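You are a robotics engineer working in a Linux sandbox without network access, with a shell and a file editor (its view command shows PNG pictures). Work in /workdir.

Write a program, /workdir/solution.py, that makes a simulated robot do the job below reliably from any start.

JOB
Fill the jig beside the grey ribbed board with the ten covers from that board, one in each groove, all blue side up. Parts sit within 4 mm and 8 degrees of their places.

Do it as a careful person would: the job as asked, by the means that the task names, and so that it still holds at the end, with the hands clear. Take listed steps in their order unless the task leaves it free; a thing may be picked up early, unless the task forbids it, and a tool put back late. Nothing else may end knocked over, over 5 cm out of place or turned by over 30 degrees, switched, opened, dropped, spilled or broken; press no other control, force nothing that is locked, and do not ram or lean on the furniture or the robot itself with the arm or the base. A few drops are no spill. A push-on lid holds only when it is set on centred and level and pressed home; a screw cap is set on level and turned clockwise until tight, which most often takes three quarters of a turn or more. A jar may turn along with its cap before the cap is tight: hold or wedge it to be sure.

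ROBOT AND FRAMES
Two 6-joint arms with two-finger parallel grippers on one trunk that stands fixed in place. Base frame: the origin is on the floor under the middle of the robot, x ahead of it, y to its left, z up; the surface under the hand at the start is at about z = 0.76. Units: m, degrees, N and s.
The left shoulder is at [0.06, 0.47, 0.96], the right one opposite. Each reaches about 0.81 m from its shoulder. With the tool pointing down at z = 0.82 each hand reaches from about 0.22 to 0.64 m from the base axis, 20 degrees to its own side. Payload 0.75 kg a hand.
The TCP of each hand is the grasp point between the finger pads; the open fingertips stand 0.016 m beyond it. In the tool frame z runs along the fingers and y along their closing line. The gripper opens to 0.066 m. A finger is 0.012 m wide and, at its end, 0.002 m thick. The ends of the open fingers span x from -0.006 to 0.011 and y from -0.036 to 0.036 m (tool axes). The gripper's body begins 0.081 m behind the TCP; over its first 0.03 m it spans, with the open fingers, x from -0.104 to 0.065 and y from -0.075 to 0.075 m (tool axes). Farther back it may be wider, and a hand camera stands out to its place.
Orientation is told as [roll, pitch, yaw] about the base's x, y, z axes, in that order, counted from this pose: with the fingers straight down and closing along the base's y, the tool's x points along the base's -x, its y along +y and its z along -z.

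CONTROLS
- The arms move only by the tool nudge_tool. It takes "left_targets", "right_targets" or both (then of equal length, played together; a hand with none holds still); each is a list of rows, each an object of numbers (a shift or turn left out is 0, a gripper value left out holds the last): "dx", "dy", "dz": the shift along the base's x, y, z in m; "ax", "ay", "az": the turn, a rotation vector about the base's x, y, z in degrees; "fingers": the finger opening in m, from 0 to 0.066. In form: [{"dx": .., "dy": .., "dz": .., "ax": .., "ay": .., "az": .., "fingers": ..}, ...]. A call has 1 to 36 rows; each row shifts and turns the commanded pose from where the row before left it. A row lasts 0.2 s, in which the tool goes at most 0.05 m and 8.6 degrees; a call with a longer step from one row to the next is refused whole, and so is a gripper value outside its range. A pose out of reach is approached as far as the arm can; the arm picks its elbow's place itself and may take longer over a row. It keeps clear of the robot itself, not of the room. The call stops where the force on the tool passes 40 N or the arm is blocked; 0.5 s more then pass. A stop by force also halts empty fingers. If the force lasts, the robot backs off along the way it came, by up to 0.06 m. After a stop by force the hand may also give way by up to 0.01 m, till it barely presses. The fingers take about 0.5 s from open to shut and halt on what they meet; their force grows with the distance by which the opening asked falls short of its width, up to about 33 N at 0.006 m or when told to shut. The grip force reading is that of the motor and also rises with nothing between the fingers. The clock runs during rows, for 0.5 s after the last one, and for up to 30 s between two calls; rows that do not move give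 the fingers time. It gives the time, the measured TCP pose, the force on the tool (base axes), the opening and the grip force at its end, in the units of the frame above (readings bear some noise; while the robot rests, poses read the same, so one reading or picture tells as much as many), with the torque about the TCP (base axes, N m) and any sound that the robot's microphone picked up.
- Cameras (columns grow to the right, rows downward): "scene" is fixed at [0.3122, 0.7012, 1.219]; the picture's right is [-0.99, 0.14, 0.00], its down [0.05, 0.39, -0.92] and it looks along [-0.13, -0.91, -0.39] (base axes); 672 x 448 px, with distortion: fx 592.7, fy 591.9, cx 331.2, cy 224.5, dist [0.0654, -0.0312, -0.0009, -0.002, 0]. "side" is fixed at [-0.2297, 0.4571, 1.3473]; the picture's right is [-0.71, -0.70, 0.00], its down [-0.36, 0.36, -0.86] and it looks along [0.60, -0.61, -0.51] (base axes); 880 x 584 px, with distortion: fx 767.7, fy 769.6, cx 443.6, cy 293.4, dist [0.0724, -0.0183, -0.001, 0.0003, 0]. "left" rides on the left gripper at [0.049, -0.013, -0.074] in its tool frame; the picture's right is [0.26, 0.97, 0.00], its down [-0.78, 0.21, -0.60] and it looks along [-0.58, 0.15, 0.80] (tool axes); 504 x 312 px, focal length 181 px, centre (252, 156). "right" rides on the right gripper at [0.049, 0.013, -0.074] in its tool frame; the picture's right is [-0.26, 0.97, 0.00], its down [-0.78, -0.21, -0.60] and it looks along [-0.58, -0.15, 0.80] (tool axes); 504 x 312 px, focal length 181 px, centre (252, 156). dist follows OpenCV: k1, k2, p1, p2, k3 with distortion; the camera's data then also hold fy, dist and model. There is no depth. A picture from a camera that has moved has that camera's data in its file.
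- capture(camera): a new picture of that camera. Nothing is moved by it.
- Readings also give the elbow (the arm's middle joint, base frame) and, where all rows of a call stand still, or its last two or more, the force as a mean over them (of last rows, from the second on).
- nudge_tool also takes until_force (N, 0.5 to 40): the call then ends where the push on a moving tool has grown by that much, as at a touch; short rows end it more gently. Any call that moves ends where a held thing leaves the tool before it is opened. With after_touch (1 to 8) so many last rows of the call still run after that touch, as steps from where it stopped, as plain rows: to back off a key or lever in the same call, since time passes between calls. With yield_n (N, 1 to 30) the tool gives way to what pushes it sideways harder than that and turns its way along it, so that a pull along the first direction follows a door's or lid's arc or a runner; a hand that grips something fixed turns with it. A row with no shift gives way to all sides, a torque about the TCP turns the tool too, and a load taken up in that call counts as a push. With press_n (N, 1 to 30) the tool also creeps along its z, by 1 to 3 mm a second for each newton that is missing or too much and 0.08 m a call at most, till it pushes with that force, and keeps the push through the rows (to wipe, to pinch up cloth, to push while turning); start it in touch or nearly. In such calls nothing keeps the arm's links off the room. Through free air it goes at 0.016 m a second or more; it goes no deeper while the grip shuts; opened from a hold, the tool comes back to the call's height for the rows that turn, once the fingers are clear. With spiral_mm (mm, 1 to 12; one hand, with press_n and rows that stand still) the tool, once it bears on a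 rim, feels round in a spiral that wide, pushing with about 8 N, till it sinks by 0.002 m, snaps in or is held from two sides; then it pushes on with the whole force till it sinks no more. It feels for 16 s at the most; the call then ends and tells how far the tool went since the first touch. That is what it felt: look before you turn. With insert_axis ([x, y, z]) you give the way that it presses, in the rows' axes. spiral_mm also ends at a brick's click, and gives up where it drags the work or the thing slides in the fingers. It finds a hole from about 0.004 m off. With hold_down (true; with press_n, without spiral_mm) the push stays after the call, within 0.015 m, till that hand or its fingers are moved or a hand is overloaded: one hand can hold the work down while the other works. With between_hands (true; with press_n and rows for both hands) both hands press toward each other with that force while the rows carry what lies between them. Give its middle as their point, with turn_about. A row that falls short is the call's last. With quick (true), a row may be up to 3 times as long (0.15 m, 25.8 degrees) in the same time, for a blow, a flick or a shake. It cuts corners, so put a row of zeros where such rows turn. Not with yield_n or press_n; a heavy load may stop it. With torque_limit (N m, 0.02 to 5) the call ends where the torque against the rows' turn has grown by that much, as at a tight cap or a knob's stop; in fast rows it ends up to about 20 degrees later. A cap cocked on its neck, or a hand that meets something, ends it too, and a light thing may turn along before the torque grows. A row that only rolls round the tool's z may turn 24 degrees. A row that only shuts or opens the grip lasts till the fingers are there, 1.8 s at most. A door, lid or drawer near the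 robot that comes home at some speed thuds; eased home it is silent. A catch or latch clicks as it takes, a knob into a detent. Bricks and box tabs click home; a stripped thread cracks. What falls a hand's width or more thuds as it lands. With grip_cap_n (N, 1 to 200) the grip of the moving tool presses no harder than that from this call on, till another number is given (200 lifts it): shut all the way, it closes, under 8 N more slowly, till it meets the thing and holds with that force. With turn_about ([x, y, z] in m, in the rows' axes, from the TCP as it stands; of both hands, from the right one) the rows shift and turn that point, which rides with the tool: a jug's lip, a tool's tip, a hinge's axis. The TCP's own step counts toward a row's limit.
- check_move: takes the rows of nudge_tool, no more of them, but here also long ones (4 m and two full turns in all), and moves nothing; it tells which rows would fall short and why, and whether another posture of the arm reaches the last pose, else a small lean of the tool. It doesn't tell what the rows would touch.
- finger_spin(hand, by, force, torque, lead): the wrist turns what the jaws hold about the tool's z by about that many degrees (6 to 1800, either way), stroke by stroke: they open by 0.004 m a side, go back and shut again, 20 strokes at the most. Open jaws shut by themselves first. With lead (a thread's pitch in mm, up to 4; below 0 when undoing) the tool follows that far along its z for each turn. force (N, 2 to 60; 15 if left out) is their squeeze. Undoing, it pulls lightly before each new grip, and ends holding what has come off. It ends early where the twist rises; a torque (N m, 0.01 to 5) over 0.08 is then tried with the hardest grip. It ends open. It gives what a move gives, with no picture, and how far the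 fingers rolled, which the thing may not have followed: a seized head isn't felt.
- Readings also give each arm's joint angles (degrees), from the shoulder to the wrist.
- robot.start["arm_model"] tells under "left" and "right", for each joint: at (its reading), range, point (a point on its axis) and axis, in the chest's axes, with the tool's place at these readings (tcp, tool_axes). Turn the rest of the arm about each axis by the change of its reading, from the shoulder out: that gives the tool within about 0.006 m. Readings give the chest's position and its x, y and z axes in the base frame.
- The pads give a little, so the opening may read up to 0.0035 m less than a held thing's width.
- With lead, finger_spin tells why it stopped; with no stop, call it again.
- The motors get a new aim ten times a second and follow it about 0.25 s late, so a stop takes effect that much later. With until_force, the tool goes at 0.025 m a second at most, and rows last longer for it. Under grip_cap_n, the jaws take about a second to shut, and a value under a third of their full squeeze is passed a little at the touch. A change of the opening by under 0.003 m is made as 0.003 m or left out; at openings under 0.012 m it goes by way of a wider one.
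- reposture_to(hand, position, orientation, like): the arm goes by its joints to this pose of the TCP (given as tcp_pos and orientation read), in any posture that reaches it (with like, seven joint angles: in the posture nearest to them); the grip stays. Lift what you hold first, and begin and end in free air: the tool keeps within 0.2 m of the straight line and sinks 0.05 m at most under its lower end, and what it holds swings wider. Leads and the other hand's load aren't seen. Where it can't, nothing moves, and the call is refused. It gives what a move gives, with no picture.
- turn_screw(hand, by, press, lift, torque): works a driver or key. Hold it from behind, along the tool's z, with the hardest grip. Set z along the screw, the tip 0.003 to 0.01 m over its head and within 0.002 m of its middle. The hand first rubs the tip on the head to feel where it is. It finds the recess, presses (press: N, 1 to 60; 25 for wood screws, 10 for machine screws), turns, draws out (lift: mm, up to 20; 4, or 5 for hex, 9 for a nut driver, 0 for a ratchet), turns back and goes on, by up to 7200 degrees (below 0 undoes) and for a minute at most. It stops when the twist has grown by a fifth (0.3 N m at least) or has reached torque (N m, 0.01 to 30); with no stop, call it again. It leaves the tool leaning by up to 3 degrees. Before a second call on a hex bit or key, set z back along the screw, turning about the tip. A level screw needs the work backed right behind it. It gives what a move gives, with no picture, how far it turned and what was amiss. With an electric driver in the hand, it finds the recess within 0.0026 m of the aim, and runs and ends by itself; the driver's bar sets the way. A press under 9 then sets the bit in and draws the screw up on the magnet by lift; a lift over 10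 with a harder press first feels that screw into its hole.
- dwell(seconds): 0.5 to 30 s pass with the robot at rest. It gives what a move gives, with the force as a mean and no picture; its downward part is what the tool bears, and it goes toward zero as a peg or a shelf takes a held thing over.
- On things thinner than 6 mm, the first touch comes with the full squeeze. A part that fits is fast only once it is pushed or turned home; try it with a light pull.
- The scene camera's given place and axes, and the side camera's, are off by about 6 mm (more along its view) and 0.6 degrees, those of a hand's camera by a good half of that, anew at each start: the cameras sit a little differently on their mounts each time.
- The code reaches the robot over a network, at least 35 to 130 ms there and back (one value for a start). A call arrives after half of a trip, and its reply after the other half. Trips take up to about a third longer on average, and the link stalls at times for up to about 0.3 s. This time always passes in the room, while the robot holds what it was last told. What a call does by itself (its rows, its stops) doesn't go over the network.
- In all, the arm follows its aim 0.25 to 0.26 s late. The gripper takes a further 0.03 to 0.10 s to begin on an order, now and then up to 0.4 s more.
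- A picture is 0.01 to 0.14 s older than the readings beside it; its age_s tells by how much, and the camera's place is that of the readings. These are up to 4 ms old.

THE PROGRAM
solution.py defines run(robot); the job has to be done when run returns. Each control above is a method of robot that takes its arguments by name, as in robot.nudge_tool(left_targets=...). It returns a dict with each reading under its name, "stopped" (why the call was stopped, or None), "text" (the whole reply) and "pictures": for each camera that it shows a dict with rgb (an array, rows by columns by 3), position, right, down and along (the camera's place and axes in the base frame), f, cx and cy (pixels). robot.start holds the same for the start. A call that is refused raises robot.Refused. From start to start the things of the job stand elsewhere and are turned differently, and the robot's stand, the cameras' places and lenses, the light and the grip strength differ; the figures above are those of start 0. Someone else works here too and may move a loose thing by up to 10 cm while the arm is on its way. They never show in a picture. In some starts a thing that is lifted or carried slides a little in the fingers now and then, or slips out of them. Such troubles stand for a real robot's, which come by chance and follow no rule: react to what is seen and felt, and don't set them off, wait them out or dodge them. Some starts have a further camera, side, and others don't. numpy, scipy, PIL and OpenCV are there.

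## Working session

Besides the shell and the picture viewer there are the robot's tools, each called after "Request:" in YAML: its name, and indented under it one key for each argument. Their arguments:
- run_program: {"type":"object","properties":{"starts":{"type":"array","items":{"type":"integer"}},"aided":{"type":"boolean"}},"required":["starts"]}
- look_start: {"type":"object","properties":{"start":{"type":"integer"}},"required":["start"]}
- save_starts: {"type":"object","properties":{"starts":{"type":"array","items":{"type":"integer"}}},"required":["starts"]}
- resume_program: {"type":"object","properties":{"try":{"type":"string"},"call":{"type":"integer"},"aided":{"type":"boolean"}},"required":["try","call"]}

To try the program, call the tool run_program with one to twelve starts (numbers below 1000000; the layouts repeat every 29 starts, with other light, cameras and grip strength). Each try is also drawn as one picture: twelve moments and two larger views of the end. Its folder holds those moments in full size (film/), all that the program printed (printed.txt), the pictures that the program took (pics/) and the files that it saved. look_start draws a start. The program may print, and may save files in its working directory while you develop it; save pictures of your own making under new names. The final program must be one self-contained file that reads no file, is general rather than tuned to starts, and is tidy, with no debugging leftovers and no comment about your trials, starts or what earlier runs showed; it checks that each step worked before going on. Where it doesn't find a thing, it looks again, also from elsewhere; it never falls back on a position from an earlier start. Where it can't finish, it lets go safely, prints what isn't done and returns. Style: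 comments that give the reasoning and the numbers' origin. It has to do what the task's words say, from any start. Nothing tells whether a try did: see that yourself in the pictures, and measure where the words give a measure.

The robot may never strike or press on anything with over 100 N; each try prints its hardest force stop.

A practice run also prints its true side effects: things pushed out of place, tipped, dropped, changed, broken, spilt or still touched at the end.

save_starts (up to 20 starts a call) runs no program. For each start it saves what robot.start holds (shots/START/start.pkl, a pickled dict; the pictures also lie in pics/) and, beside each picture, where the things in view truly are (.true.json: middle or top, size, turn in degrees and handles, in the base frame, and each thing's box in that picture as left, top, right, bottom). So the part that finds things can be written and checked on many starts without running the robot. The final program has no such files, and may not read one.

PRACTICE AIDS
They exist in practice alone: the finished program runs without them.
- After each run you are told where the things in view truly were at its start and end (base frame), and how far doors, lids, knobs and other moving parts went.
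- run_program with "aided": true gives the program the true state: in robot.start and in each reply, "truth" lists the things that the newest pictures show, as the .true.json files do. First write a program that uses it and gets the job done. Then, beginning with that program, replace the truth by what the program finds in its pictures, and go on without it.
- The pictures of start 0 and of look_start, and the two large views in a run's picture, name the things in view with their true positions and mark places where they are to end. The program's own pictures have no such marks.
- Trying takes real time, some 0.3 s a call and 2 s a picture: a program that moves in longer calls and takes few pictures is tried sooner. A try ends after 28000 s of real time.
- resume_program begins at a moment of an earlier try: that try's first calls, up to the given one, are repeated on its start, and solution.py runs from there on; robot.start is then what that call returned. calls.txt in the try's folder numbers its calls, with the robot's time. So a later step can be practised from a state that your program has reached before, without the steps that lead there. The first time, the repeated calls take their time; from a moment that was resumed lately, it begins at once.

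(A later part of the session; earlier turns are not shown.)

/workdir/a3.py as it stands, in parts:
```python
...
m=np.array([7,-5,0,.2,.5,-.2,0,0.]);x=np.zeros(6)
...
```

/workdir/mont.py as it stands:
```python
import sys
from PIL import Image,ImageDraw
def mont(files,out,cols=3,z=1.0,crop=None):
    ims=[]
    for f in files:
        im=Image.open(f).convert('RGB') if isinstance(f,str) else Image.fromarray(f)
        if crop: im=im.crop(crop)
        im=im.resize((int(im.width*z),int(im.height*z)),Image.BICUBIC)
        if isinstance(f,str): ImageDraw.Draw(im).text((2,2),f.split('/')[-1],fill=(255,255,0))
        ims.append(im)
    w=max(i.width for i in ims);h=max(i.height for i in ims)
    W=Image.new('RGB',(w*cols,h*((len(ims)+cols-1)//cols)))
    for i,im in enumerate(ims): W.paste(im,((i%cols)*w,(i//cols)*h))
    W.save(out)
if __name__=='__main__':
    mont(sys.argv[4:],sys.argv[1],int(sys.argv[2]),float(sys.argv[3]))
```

View /workdir/start0/pics/000_side.png

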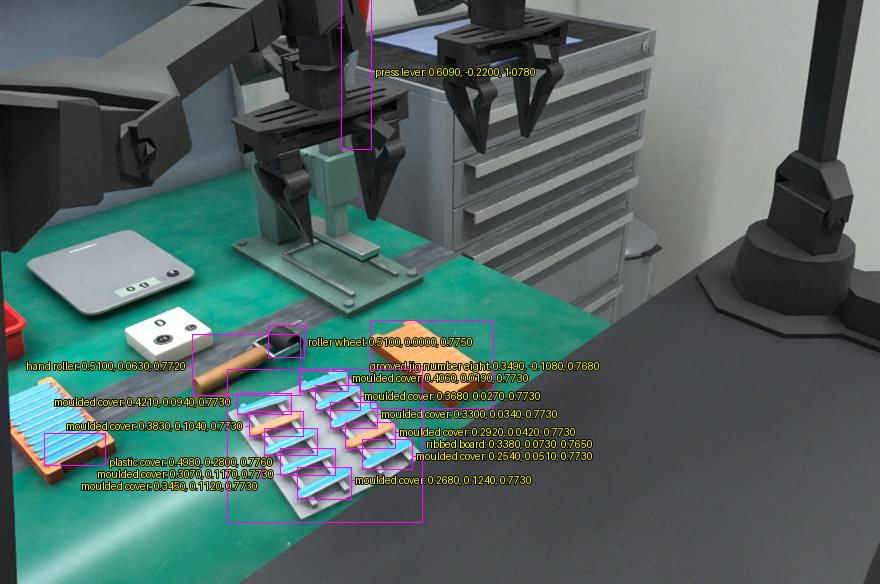

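```bash
cd /workdir && cat a3.py && cat > ld.py <<'E'
import pickle,cv2,numpy as np
def load(path):
    st,log=pickle.load(open(path+'/log.pkl','rb'))
    out=[];last=st
    for i,(n,kw,r) in enumerate(log):
        if n=='capture':
            cam=kw['camera'];c=dict(r['pictures'][cam]);c['rgb']=cv2.imdecode(c['rgb'],1)
            out.append(dict(i=i,cam=cam,c=c,read=last,truth=r.get('truth')))
        elif 'left_tcp_pos' in r or 'right_tcp_pos' in r: last={**last,**r}
    return st,log,out
E
python3 -c "
from ld import *
from mont import mont
st,log,P=load('runs/009_start3')
print(len(P),log[3][2].keys())
print([ (k,v) for k,v in P[0]['c'].items() if k!='rgb'])
print(P[0]['truth'][:3])
mont([p['c']['rgb'] for p in P],'v/m.png',4,0.9)
"
```

```text
import pickle,numpy as np
from base import *;from vis0 import *
from scipy.optimize import least_squares
from mont import *
np.set_printoptions(linewidth=200,suppress=True,precision=2)
def mount(c,d,side): return np.linalg.inv(T_(ori(d[side+'_orientation']),d[side+'_tcp_pos']))@camT(c)
M={}
for side in ['left','right']:
    Ms=[]
    for s in range(40):
        d=pickle.load(open(f'shots/{s}/start.pkl','rb'));Ms.append(mount(d['pictures'][side],d,side))
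    Ms=np.array(Ms);M[side]=T_(Rot.from_matrix(Ms[:,:3,:3]).mean().as_matrix(),Ms[:,:3,3].mean(0));print(side,(Ms[:,:3,3].mean(0)*1e3),Ms[:,:3,3].std(0)*1e3,np.round(M[side][:3,:3].T,4).tolist())
print([ (pickle.load(open(f'shots/{s}/start.pkl','rb'))['pictures']['left']['f']) for s in range(10)])
def model(m,w):
    # m: xa,xb,gap, outer dx,dy, inner dx, inner dy, outer start dy
    segs=[]
    for s in (1,-1):
        A=np.array([m[0],s*(w/2+m[2]),16]);B=np.array([m[1],s*(w/2+m[2]),16]);A1=A+[0,s*m[7],0]
        segs+=[(A1+2*np.array([m[3],s*m[4],-1]),A1+20*np.array([m[3],s*m[4],-1]),s,14),(A+(B-A)*.2,A+(B-A)*.8,-s,8),(B+2*np.array([m[5],s*m[6],-1]),B+20*np.array([m[5],s*m[6],-1]),-s,14)]
    return segs
def pts(c,Tc,m,w):
    U=[];N=[];Ti=np.linalg.inv(Tc)
    for a,b,sg,n in model(m,w):
        P=np.linspace(a,b,n)/1e3;u=pj(c,P@Ti[:3,:3].T+Ti[:3,3]);t=u[-1]-u[0];t/=np.linalg.norm(t)
        U.append(u);N.append(np.tile(sg*np.array([t[1],-t[0]]),(n,1)))
    return np.vstack(U),np.vstack(N)
def edges(c,u,n,rg):
    F=gaussian_filter(np.minimum(c['rgb'].astype(np.float32)@[.3,.59,.11],255),0.6)
    s=np.arange(-rg-1,rg+1.01,0.25);S=u[:,None]+n[:,None]*s[None,:,None]
    pr=map_coordinates(F,[S[...,1],S[...,0]],order=3,mode='nearest');g=pr[:,4:]-pr[:,:-4];ss=s[2:-2]
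    k=np.argmax(g*(pr[:,:-4]<120),1).clip(1,len(ss)-2);i=np.arange(len(k))
    a,b,d=g[i,k-1],g[i,k],g[i,k+1];off=ss[k]+0.25*0.5*(a-d)/np.minimum(a-2*b+d,-1e-6)
    return u+n*off[:,None],(b>10)&(np.abs(off)<rg)
L=pickle.load(open('runs/004_start0/log.pkl','rb'))
obs=[(L[i][2]['pictures']['right'],L[i][3]['right_width']*1e3) for i in (1,2,3,4)]
def Tc(side,x): return T_(M[side][:3,:3]@Rot.from_rotvec(x[3:]/1e3).as_matrix(),M[side][:3,3]+x[:3]/1e3)
m=np.array([7,-5,0,.2,.5,-.2,0,0.]);x=np.zeros(6)
if __name__=='__main__':
    m0=m.copy()
    for rg in (12,8,5,3,2,2):
        tg=[]
        for c,w in obs:
            u,n=pts(c,Tc('right',x),m,w);t,ok=edges(c,u,n,rg);tg.append((t,n,ok))
        def res(z):
            r=[np.sum((pts(c,Tc('right',z[8:]),z[:8],w)[0]-t)*n,1)[ok] for (c,w),(t,n,ok) in zip(obs,tg)]
            return np.concatenate(r+[(z[:8]-m0)*np.array([1,1,1,5,5,5,20,1])*0.02,z[8:11]*0.02,z[11:]*0.05])
        o=least_squares(res,np.r_[m,x],loss='soft_l1',f_scale=rg*.1);m,x=o.x[:8],o.x[8:];print(rg,m,x,np.median(np.abs(o.fun)),len(o.fun))
    ims=[]
    for c,w in obs[:3]:
        im=cv2.resize(c['rgb'],None,fx=4,fy=4,interpolation=cv2.INTER_CUBIC);u,n=pts(c,Tc('right',x),m,w)
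        for p,k in zip(u,n): cv2.line(im,tuple(((p+.5)*4).astype(int)),tuple(((p+.5+k)*4).astype(int)),(0,255,255))
        ims.append(im)
    mont(ims,'v/m.png',1,1,(500,350,1500,680))
15 dict_keys(['stopped', 'text', 't', 'left_tcp_pos', 'left_orientation', 'left_wrist_force', 'left_wrist_torque', 'left_width', 'left_gripper_force', 'left_joint angles', 'left_elbow', 'right_tcp_pos', 'right_orientation', 'right_wrist_force', 'right_wrist_torque', 'right_width', 'right_gripper_force', 'right_joint angles', 'right_elbow', "left joints allow a turn about the tool's z of", 'chest position', 'chest axes', 'truth'])
[('position', array([0.255, 0.088, 1.061])), ('right', array([-0.2581,  0.9661, -0.0057])), ('down', array([0.7755, 0.2107, 0.5953])), ('along', array([ 0.5763,  0.1493, -0.8035])), ('f', 180.8), ('cx', 252.0), ('cy', 156.0), ('age_s', 0.043)]
[{'name': 'grooved jig number eight', 'centre': [0.369, -0.178, 0.768], 'size': [0.072, 0.168, 0.016], 'yaw': 84.0, 'tilt': 0, 'foot_top_z': [0.76, 0.776]}, {'name': 'moulded cover', 'centre': [0.283, 0.142, 0.773], 'size': [0.062, 0.013, 0.005], 'yaw': -94.0, 'tilt': 0, 'foot_top_z': [0.771, 0.776]}, {'name': 'moulded cover', 'centre': [0.273, 0.068, 0.773], 'size': [0.062, 0.013, 0.005], 'yaw': -93.0, 'tilt': 0, 'foot_top_z': [0.771, 0.776]}]
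```

View /workdir/v/m.png

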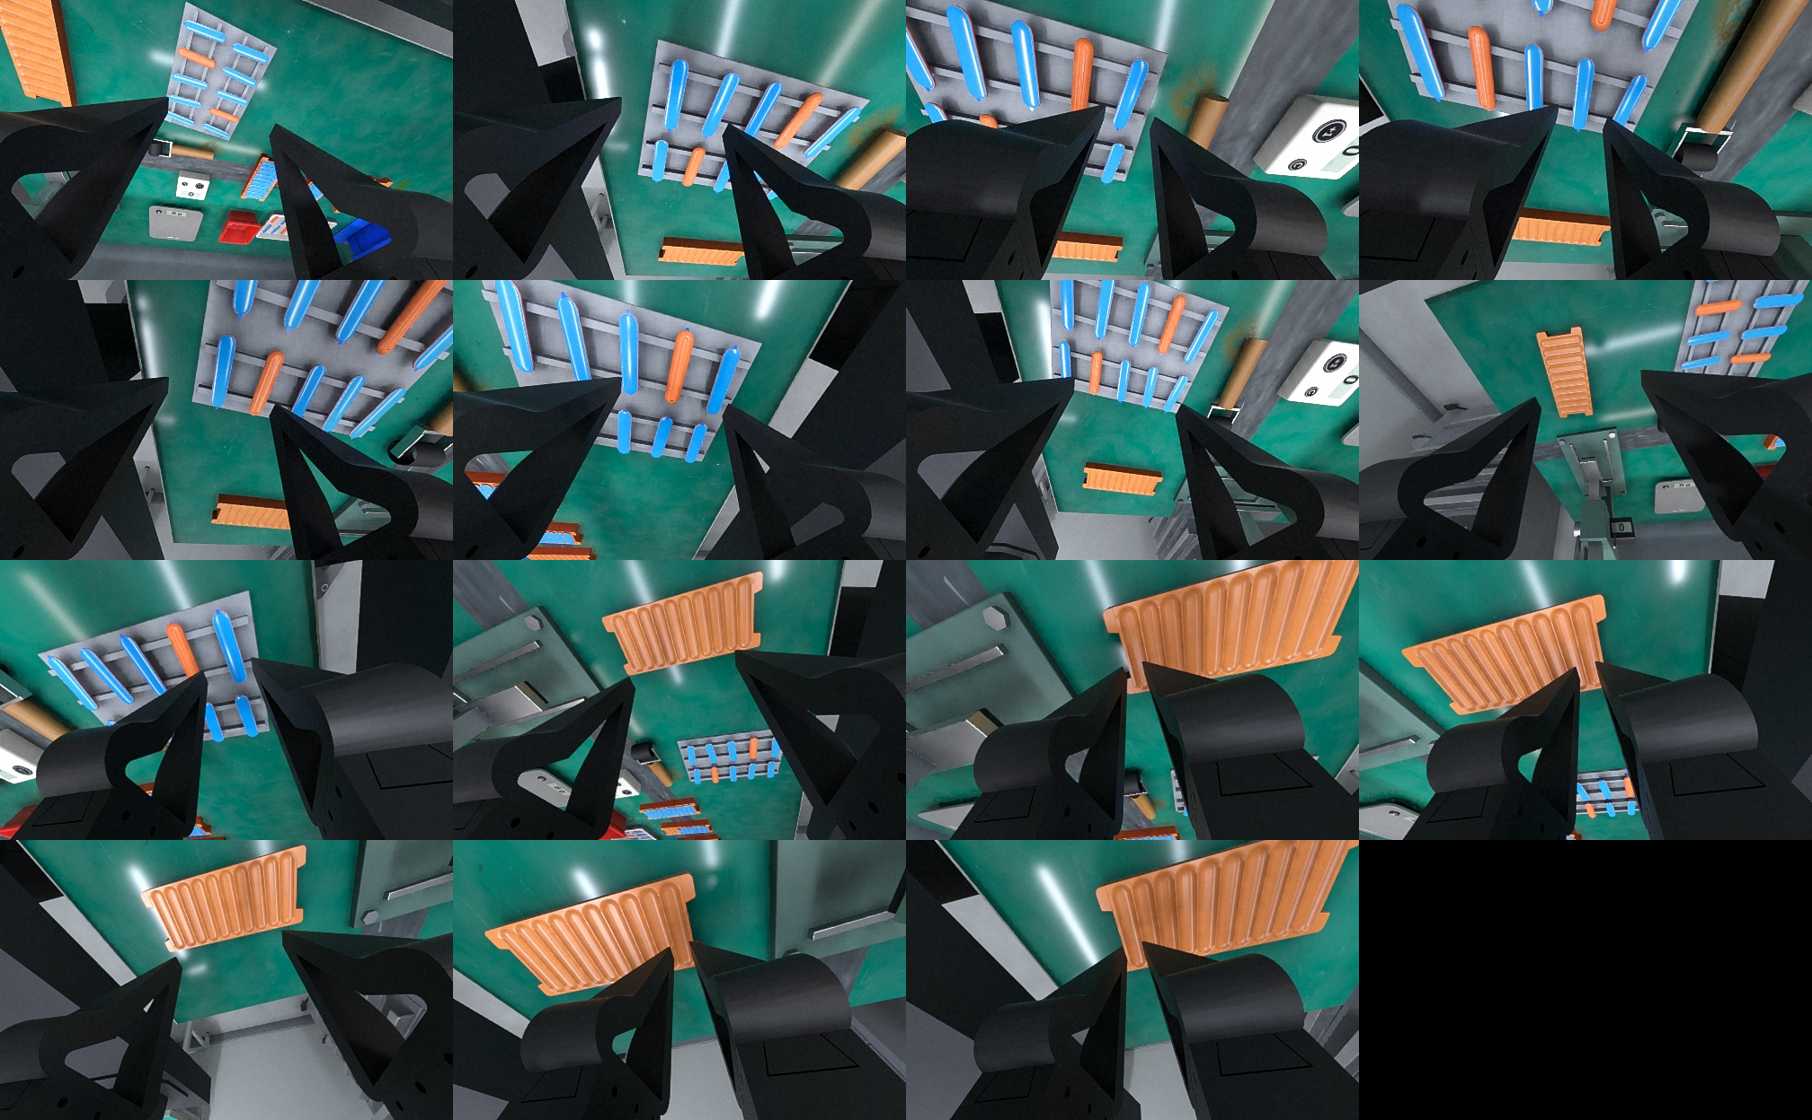

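```bash
cd /workdir && python3 -c "
from ld import *
from mont import mont
ims=[]
for s in (0,15,24,27,30):
    st,log,P=load(f'runs/009_start{s}')
    print(s,len(P),[p['cam'][0] for p in P])
    L=[p for p in P if p['cam']=='left'];R=[p for p in P if p['cam']=='right']
    ims+=[L[0]['c']['rgb'],L[3]['c']['rgb'],R[0]['c']['rgb'],R[-1]['c']['rgb']]
mont(ims,'v/m.png',4,0.9)
"
```

```text
0 16 ['l', 'l', 'l', 'l', 'l', 'l', 'l', 'r', 'r', 'r', 'r', 'r', 'r', 'r', 'r', 'r']
15 16 ['l', 'l', 'l', 'l', 'l', 'l', 'l', 'r', 'r', 'r', 'r', 'r', 'r', 'r', 'r', 'r']
24 15 ['l', 'l', 'l', 'l', 'l', 'l', 'l', 'r', 'r', 'r', 'r', 'r', 'r', 'r', 'r']
27 13 ['l', 'l', 'l', 'l', 'l', 'l', 'l', 'r', 'r', 'r', 'r', 'r', 'r']
30 12 ['l', 'l', 'r', 'r', 'r', 'r', 'r', 'r', 'r', 'r', 'r', 'r']Traceback (most recent call last):
  File "<string>", line 9, in <module>
    ims+=[L[0]['c']['rgb'],L[3]['c']['rgb'],R[0]['c']['rgb'],R[-1]['c']['rgb']]
                           ~^^^
IndexError: list index out of range
```

View /workdir/v/m.png

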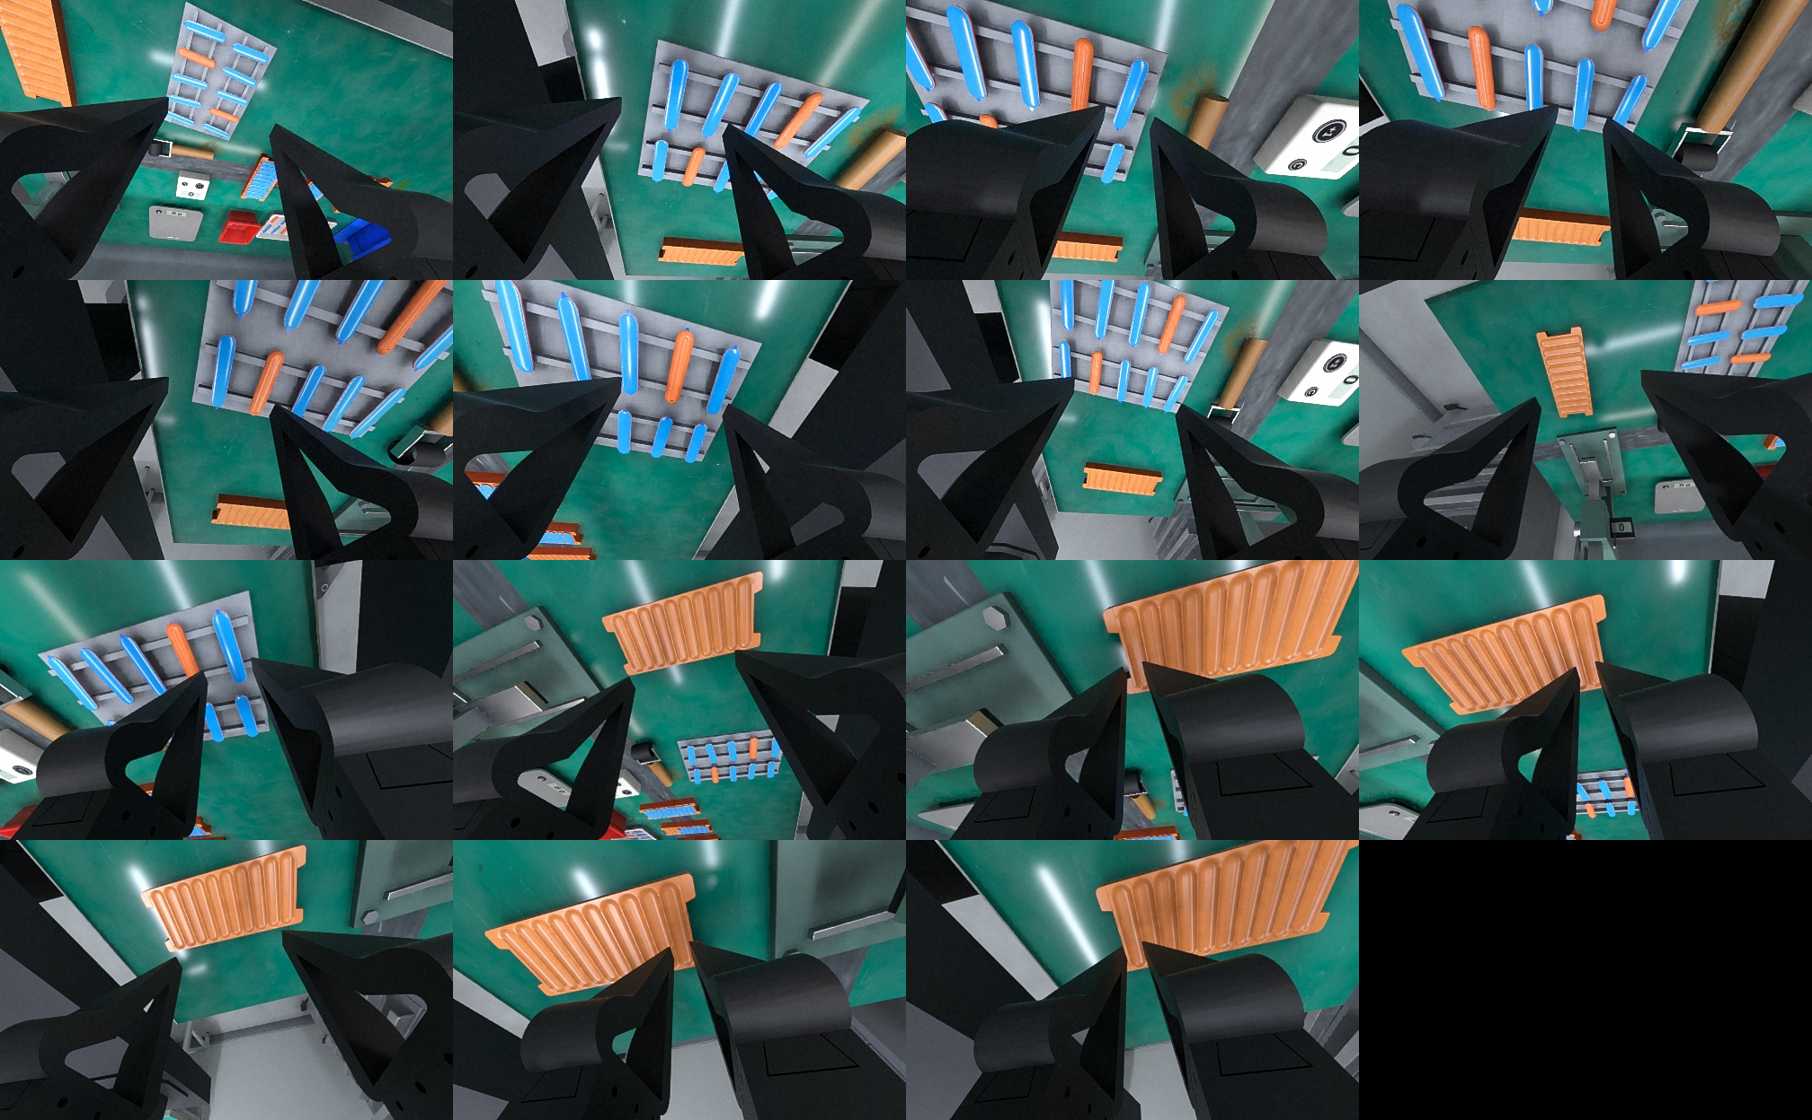

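```bash
cd /workdir && python3 -c "
from ld import *
from mont import mont
ims=[]
for s in (0,15,24,27,30):
    st,log,P=load(f'runs/009_start{s}')
    L=[p for p in P if p['cam']=='left'];R=[p for p in P if p['cam']=='right']
    ims+=[L[0]['c']['rgb'],L[-1]['c']['rgb'],R[0]['c']['rgb'],R[-1]['c']['rgb']]
mont(ims,'v/m2.png',4,0.9)
" && grep . runs/009_start30/printed.txt | head -40
```

```text
right r 0.264 [ 24.41 -16.69 116.04   0.02  80.69  24.35] [-1.14 -0.42  2.32] [ 0.22 -0.12 -0.02  0.04  0.16  0.19]
left r 0.441 [56.7  17.18 81.1   0.04 81.74 56.66] [0.77 0.03 1.31] [ 0.11  0.25 -0.21  0.08  0.15  0.04]
left r 0.525 [ 59.48  42.91  68.06  -0.02  69.07 -27.54] [-0.74  0.23 -0.47] [ 0.14  0.33 -0.29  0.1   0.33  0.21]
unreachable
unreachable
unreachable
unreachable
unreachable
left r 0.274 [ 10.34 -14.72 114.21   0.01  80.54  10.3 ] [-0.17 -0.56  0.56] [ 0.25  0.13 -0.18  0.07  0.18  0.27]
right r 0.425 [55.25 14.06 85.69  0.04 80.27 55.19] [ 0.37  0.32 -0.89] [ 0.26  0.02 -0.1  -0.05  0.18  0.27]
right r 0.494 [ 56.8   36.8   79.49  -0.03  63.75 -36.25] [ 0.12 -0.79 -1.26] [ 0.12  0.01  0.12  0.18 -0.05  0.16]
right r 0.544 [ 50.18  46.93  60.47  -0.03  72.63 -42.87] [ 0.41 -0.14 -1.36] [ 0.08  0.28 -0.21  0.2   0.2   0.21]
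  rep [-0.31 -0.15 -0.61] [0.49 1.34 1.24] [0.76 1.89 1.95] [ 0.14  0.38  0.02  0.19  0.09 -0.01]
right r 0.557 [ 61.4   50.28  54.04  -0.03  75.71 -31.65] [ 0.29 -0.91  0.06] [0.16 0.33 0.11 0.01 0.12 0.17]
right r 0.458 [  54.27   26.11   89.03   -0.05   64.84 -110.77] [0.06 1.78 2.46] [ 0.17  0.21 -0.05  0.18  0.15  0.23]
right r 0.432 [  37.55   20.17   95.37   -0.04   64.43 -127.49] [1.07 0.26 0.75] [ 0.08  0.17 -0.09  0.29  0.05  0.09]
right r 0.486 [  42.34   35.18   83.54   -0.05   61.25 -122.69] [-0.65 -0.68  0.27] [ 0.14  0.13 -0.06  0.11  0.21  0.08]
right r 0.381 [  31.42   18.94  112.28   -0.05   48.74 -133.61] [1.19 1.14 0.64] [ 0.16  0.15 -0.21  0.16  0.18  0.02]
  rep [-0.29  0.    0.04] [0.52 0.71 0.46] [1.14 0.86 0.74] [ 0.27  0.08 -0.12  0.08  0.29  0.26]
right r 0.458 [53.55 26.5  88.37  0.05 65.14 68.47] [-0.35 -1.3  -0.43] [0.24 0.03 0.02 0.05 0.31 0.15]
right r 0.432 [36.91 20.82 94.33  0.04 64.87 51.83] [0.86 1.   0.1 ] [ 0.28  0.13 -0.15  0.03  0.31  0.13]
right r 0.486 [41.74 35.77 82.46  0.04 61.79 56.66] [-1.24 -0.43 -1.33] [ 0.35  0.17 -0.02 -0.04  0.29  0.37]
right r 0.381 [ 30.76  19.56 111.24   0.04  49.23  45.67] [0.16 1.37 2.  ] [ 0.41 -0.07  0.03  0.08  0.2   0.33]
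right r 0.264 [ 24.41 -16.69 116.04   0.02  80.69  24.35] [ 0.19 -0.1   1.91] [ 0.4  -0.3  -0.02  0.06  0.2   0.37]
```

View /workdir/v/m2.png

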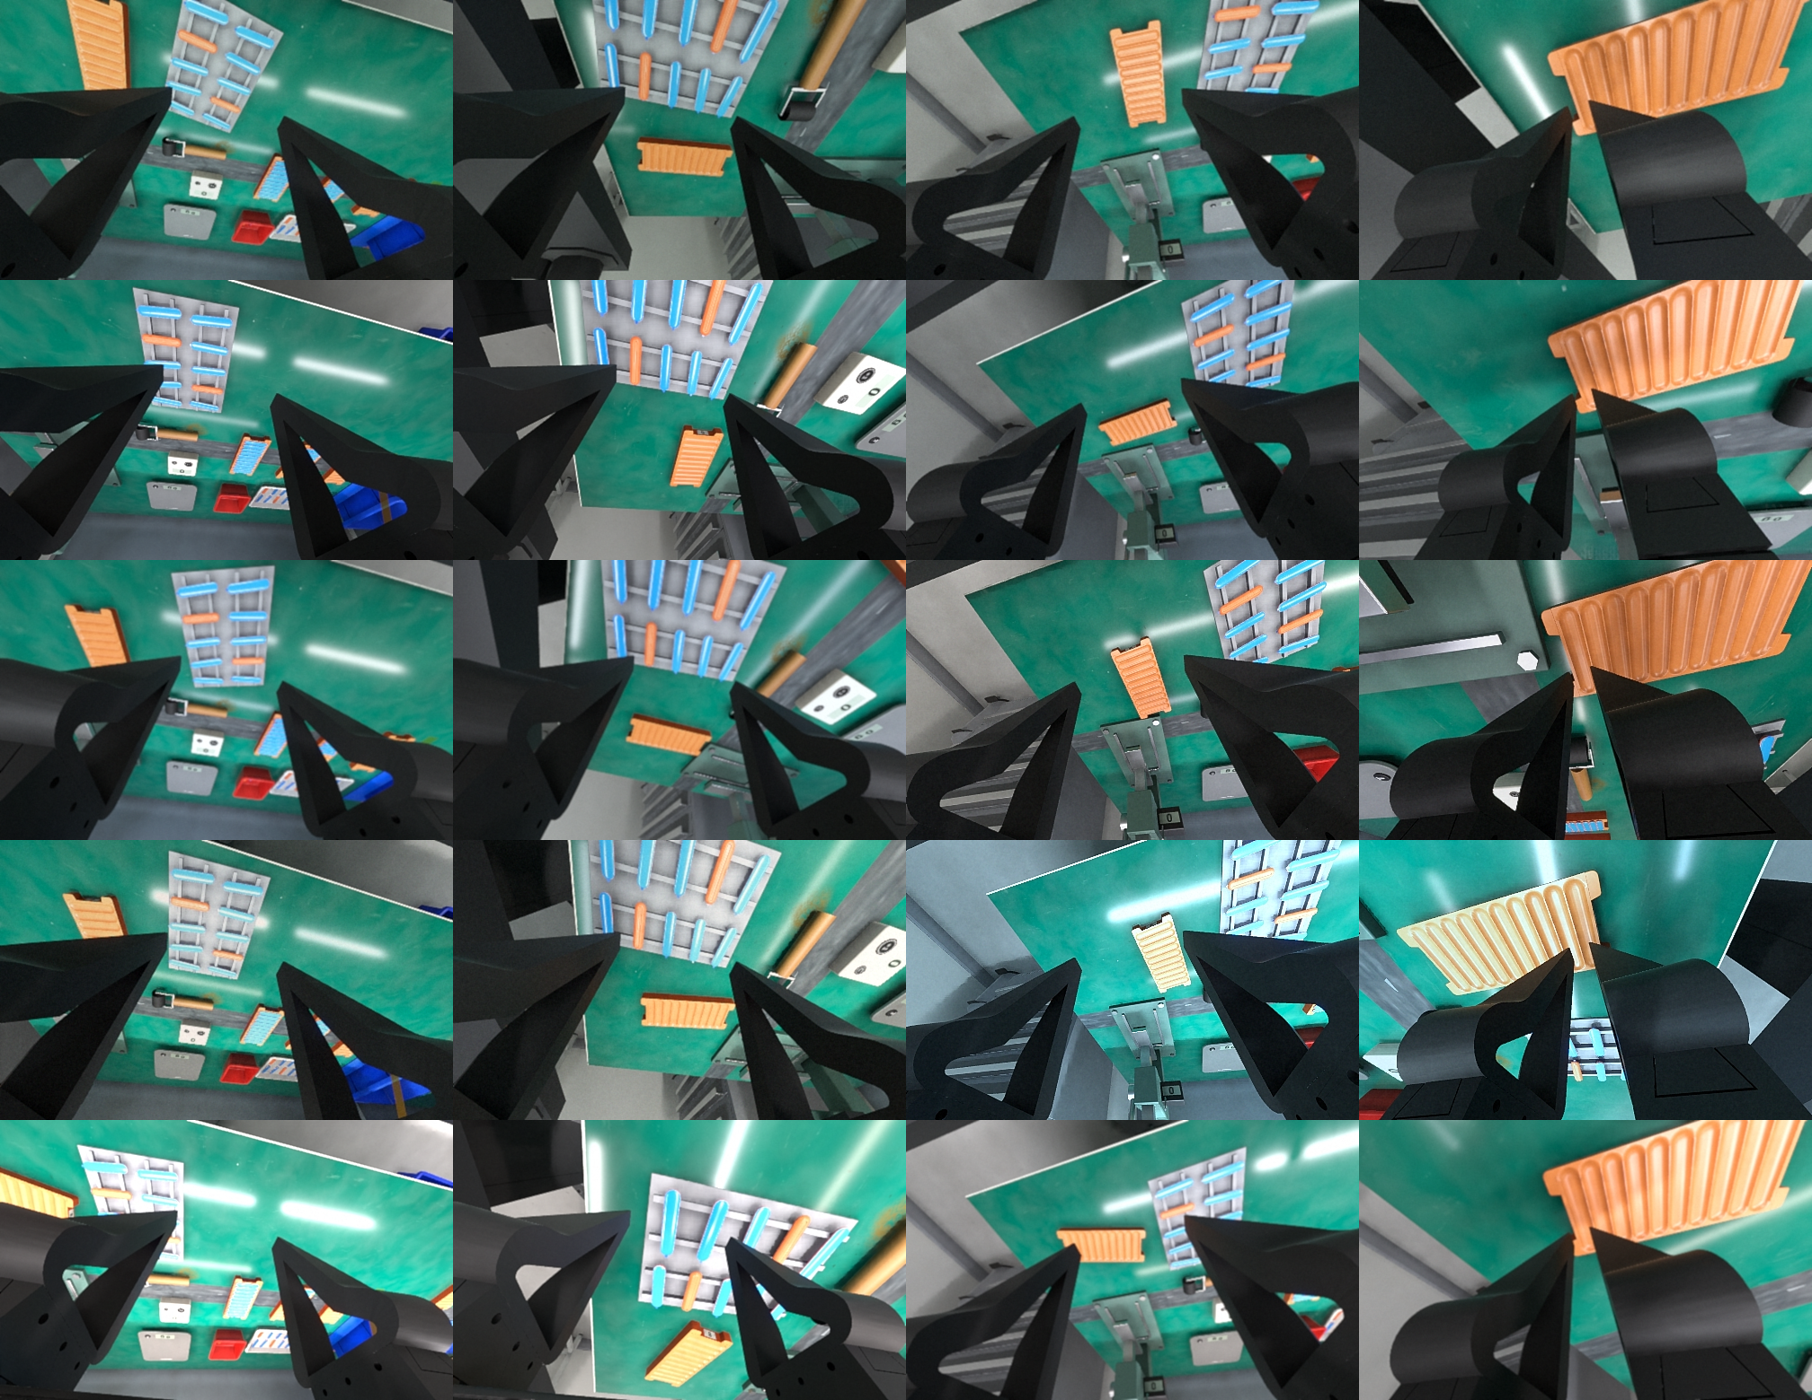

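```bash
cd /workdir && python3 -c "
from ld import *
from mont import mont
st,log,P=load('runs/009_start3')
a=P[5]['c']['rgb'][:210,20:360]
st,log,P=load('runs/009_start0')
b=[p for p in P if p['cam']=='right'][2]['c']['rgb'][:210,80:420]
mont([a,b],'v/m.png',1,4.5)
"
```

```text
(no output)
```

View /workdir/v/m.png

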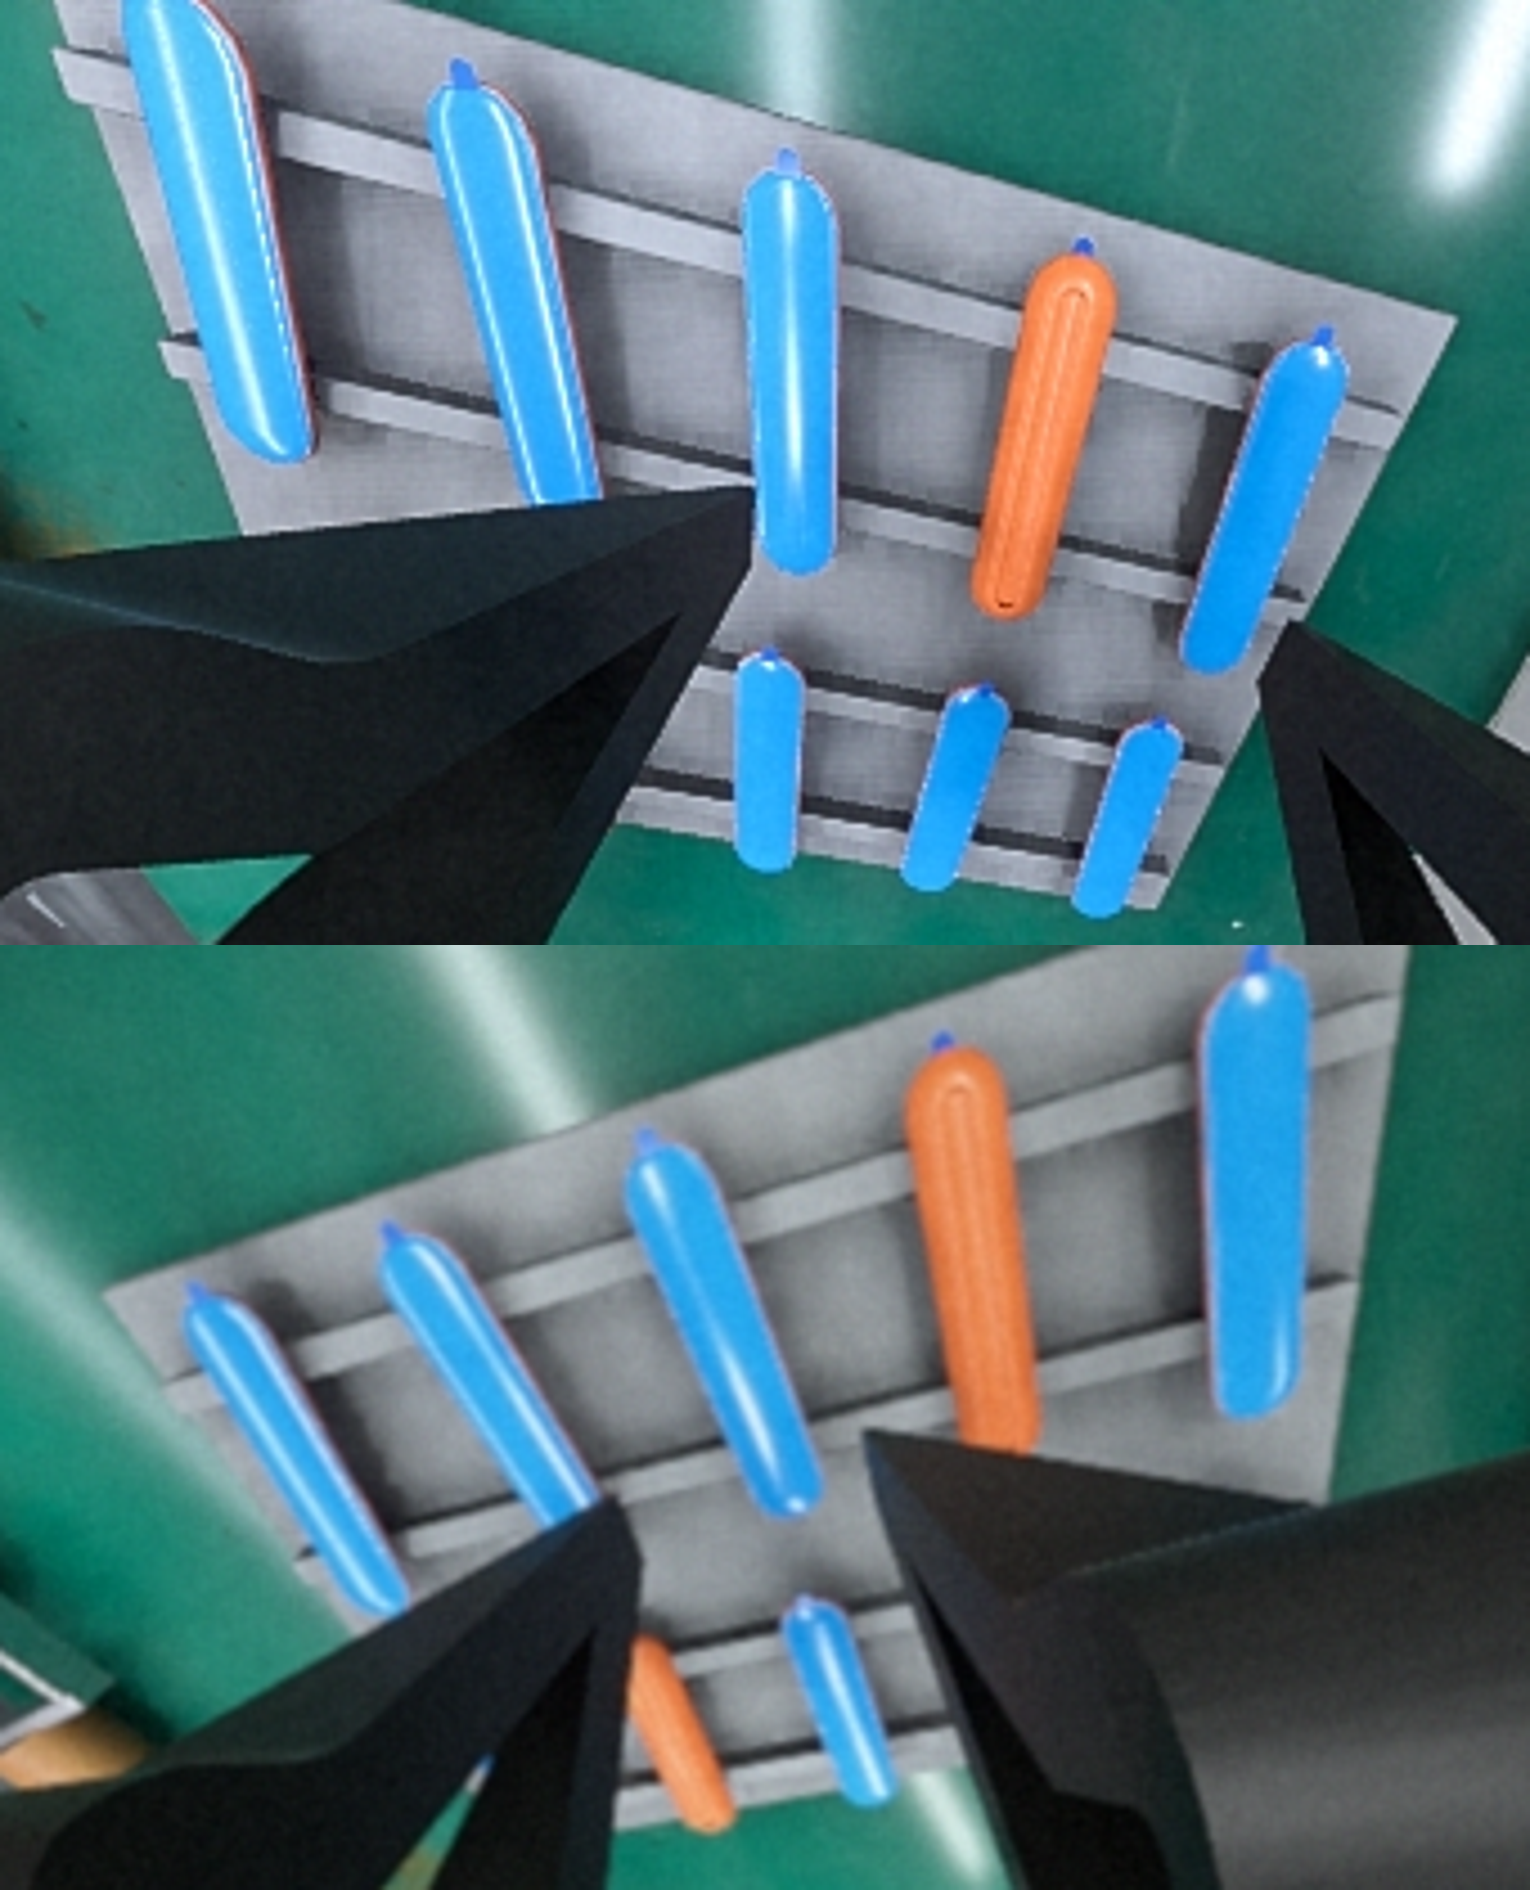

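```bash
cd /workdir && cat e4.py | head -60; python3 -c "
from ld import *
from mont import mont
st,log,P=load('runs/008_start0')
print([(p['i'],p['cam']) for p in P])
mont([p['c']['rgb'] for p in P],'v/m.png',4,0.8)
"
```

```text
np.set_printoptions(precision=2,suppress=True,linewidth=200)
def _run(robot):
    T=robot.start['truth']
    cov=min([t for t in T if t['name']=='moulded cover'],key=lambda t:np.hypot(t['centre'][0]-.33,t['centre'][1]-.034))
    jig=[t for t in T if 'jig' in t['name']][0]
    a=Arm(robot,'right');a.sync();b=Arm(robot,'left');b.sync();b.approach(shift(0.33,0.42,1.0)@FINGERS_DOWN)
    off=shift(2*MM,-8*MM,1*MM)
    C=off@pose(cov['centre'][:2]+[0.771],(0,0,(cov['yaw']+180)*DEG))
    G=C@shift(0.019)@FINGERS_DOWN
    def pic(c='right'):
        d=robot.capture(camera=c);t=[t for t in d['truth'] if t['name']=='moulded cover']
        t=min(t,key=lambda t:np.linalg.norm(np.array(t['centre'])-a.tip[:3,3])) if t else None
        print('pic',c,a.tip[:3,3]*1e3,a.width,a.force,t and (t['centre'],t['yaw'],t['tilt']))
    for h in (0.12,0.06,0.03,0.015):
        print(h,a.approach(shift(z=h)@G,0.066 if h>0.05 else 0.03)*1e3,a.lag/DEG);pic()
    q=a.solve(shift(z=-0.006)@G,a.q);q0=a.aim.copy()
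    for s in np.linspace(0,1,11)[1:]:
        a.play([q0+(q-a.lag-q0)*s]);print(gap(G,a.tip)*1e3,a.force)
    pic()
    a.play([a.aim]*4,0.0);print(gap(G,a.tip)*1e3,a.force);pic()
    a.approach(shift(z=0.03)@G);pic()
    # show it to the left camera
    H=shift(0.30,-0.0,0.90)@spin(z=0)@FINGERS_DOWN
    a.approach(H);pic()
    b.approach(shift(0.30,0.26,0.95)@FINGERS_DOWN)
    def line(arm,T1,n=10):
        T0=arm.forward(arm.aim);g=gap(T0,T1);q=arm.aim;Q=[]
        for s in np.linspace(0,1,n+1)[1:]:
            T=spin(*(g[3:]*s))@T0;T[:3,3]=T0[:3,3]+g[:3]*s;q=arm.solve(T,q);Q.append(q)
        print(np.array(Q)[[n//2,-1]]/DEG);arm.play(Q)
    line(b,shift(0.30,0.08,0.91)@spin(x=-90*DEG)@FINGERS_DOWN);pic('left');pic('side')
    line(b,shift(0.32,0.04,0.89)@spin(x=-90*DEG)@FINGERS_DOWN);pic('left')
    line(b,shift(0.33,0.4,1.0)@FINGERS_DOWN)
    a.approach(shift(z=0.06)@G);a.approach(shift(z=0.004)@G);a.play([a.aim]*3,0.02);a.approach(shift(z=0.04)@G);pic()
[(4, 'right'), (6, 'right'), (8, 'right'), (10, 'right'), (21, 'right'), (23, 'right'), (25, 'right'), (27, 'right'), (30, 'left'), (31, 'side'), (33, 'left'), (39, 'right')]
```

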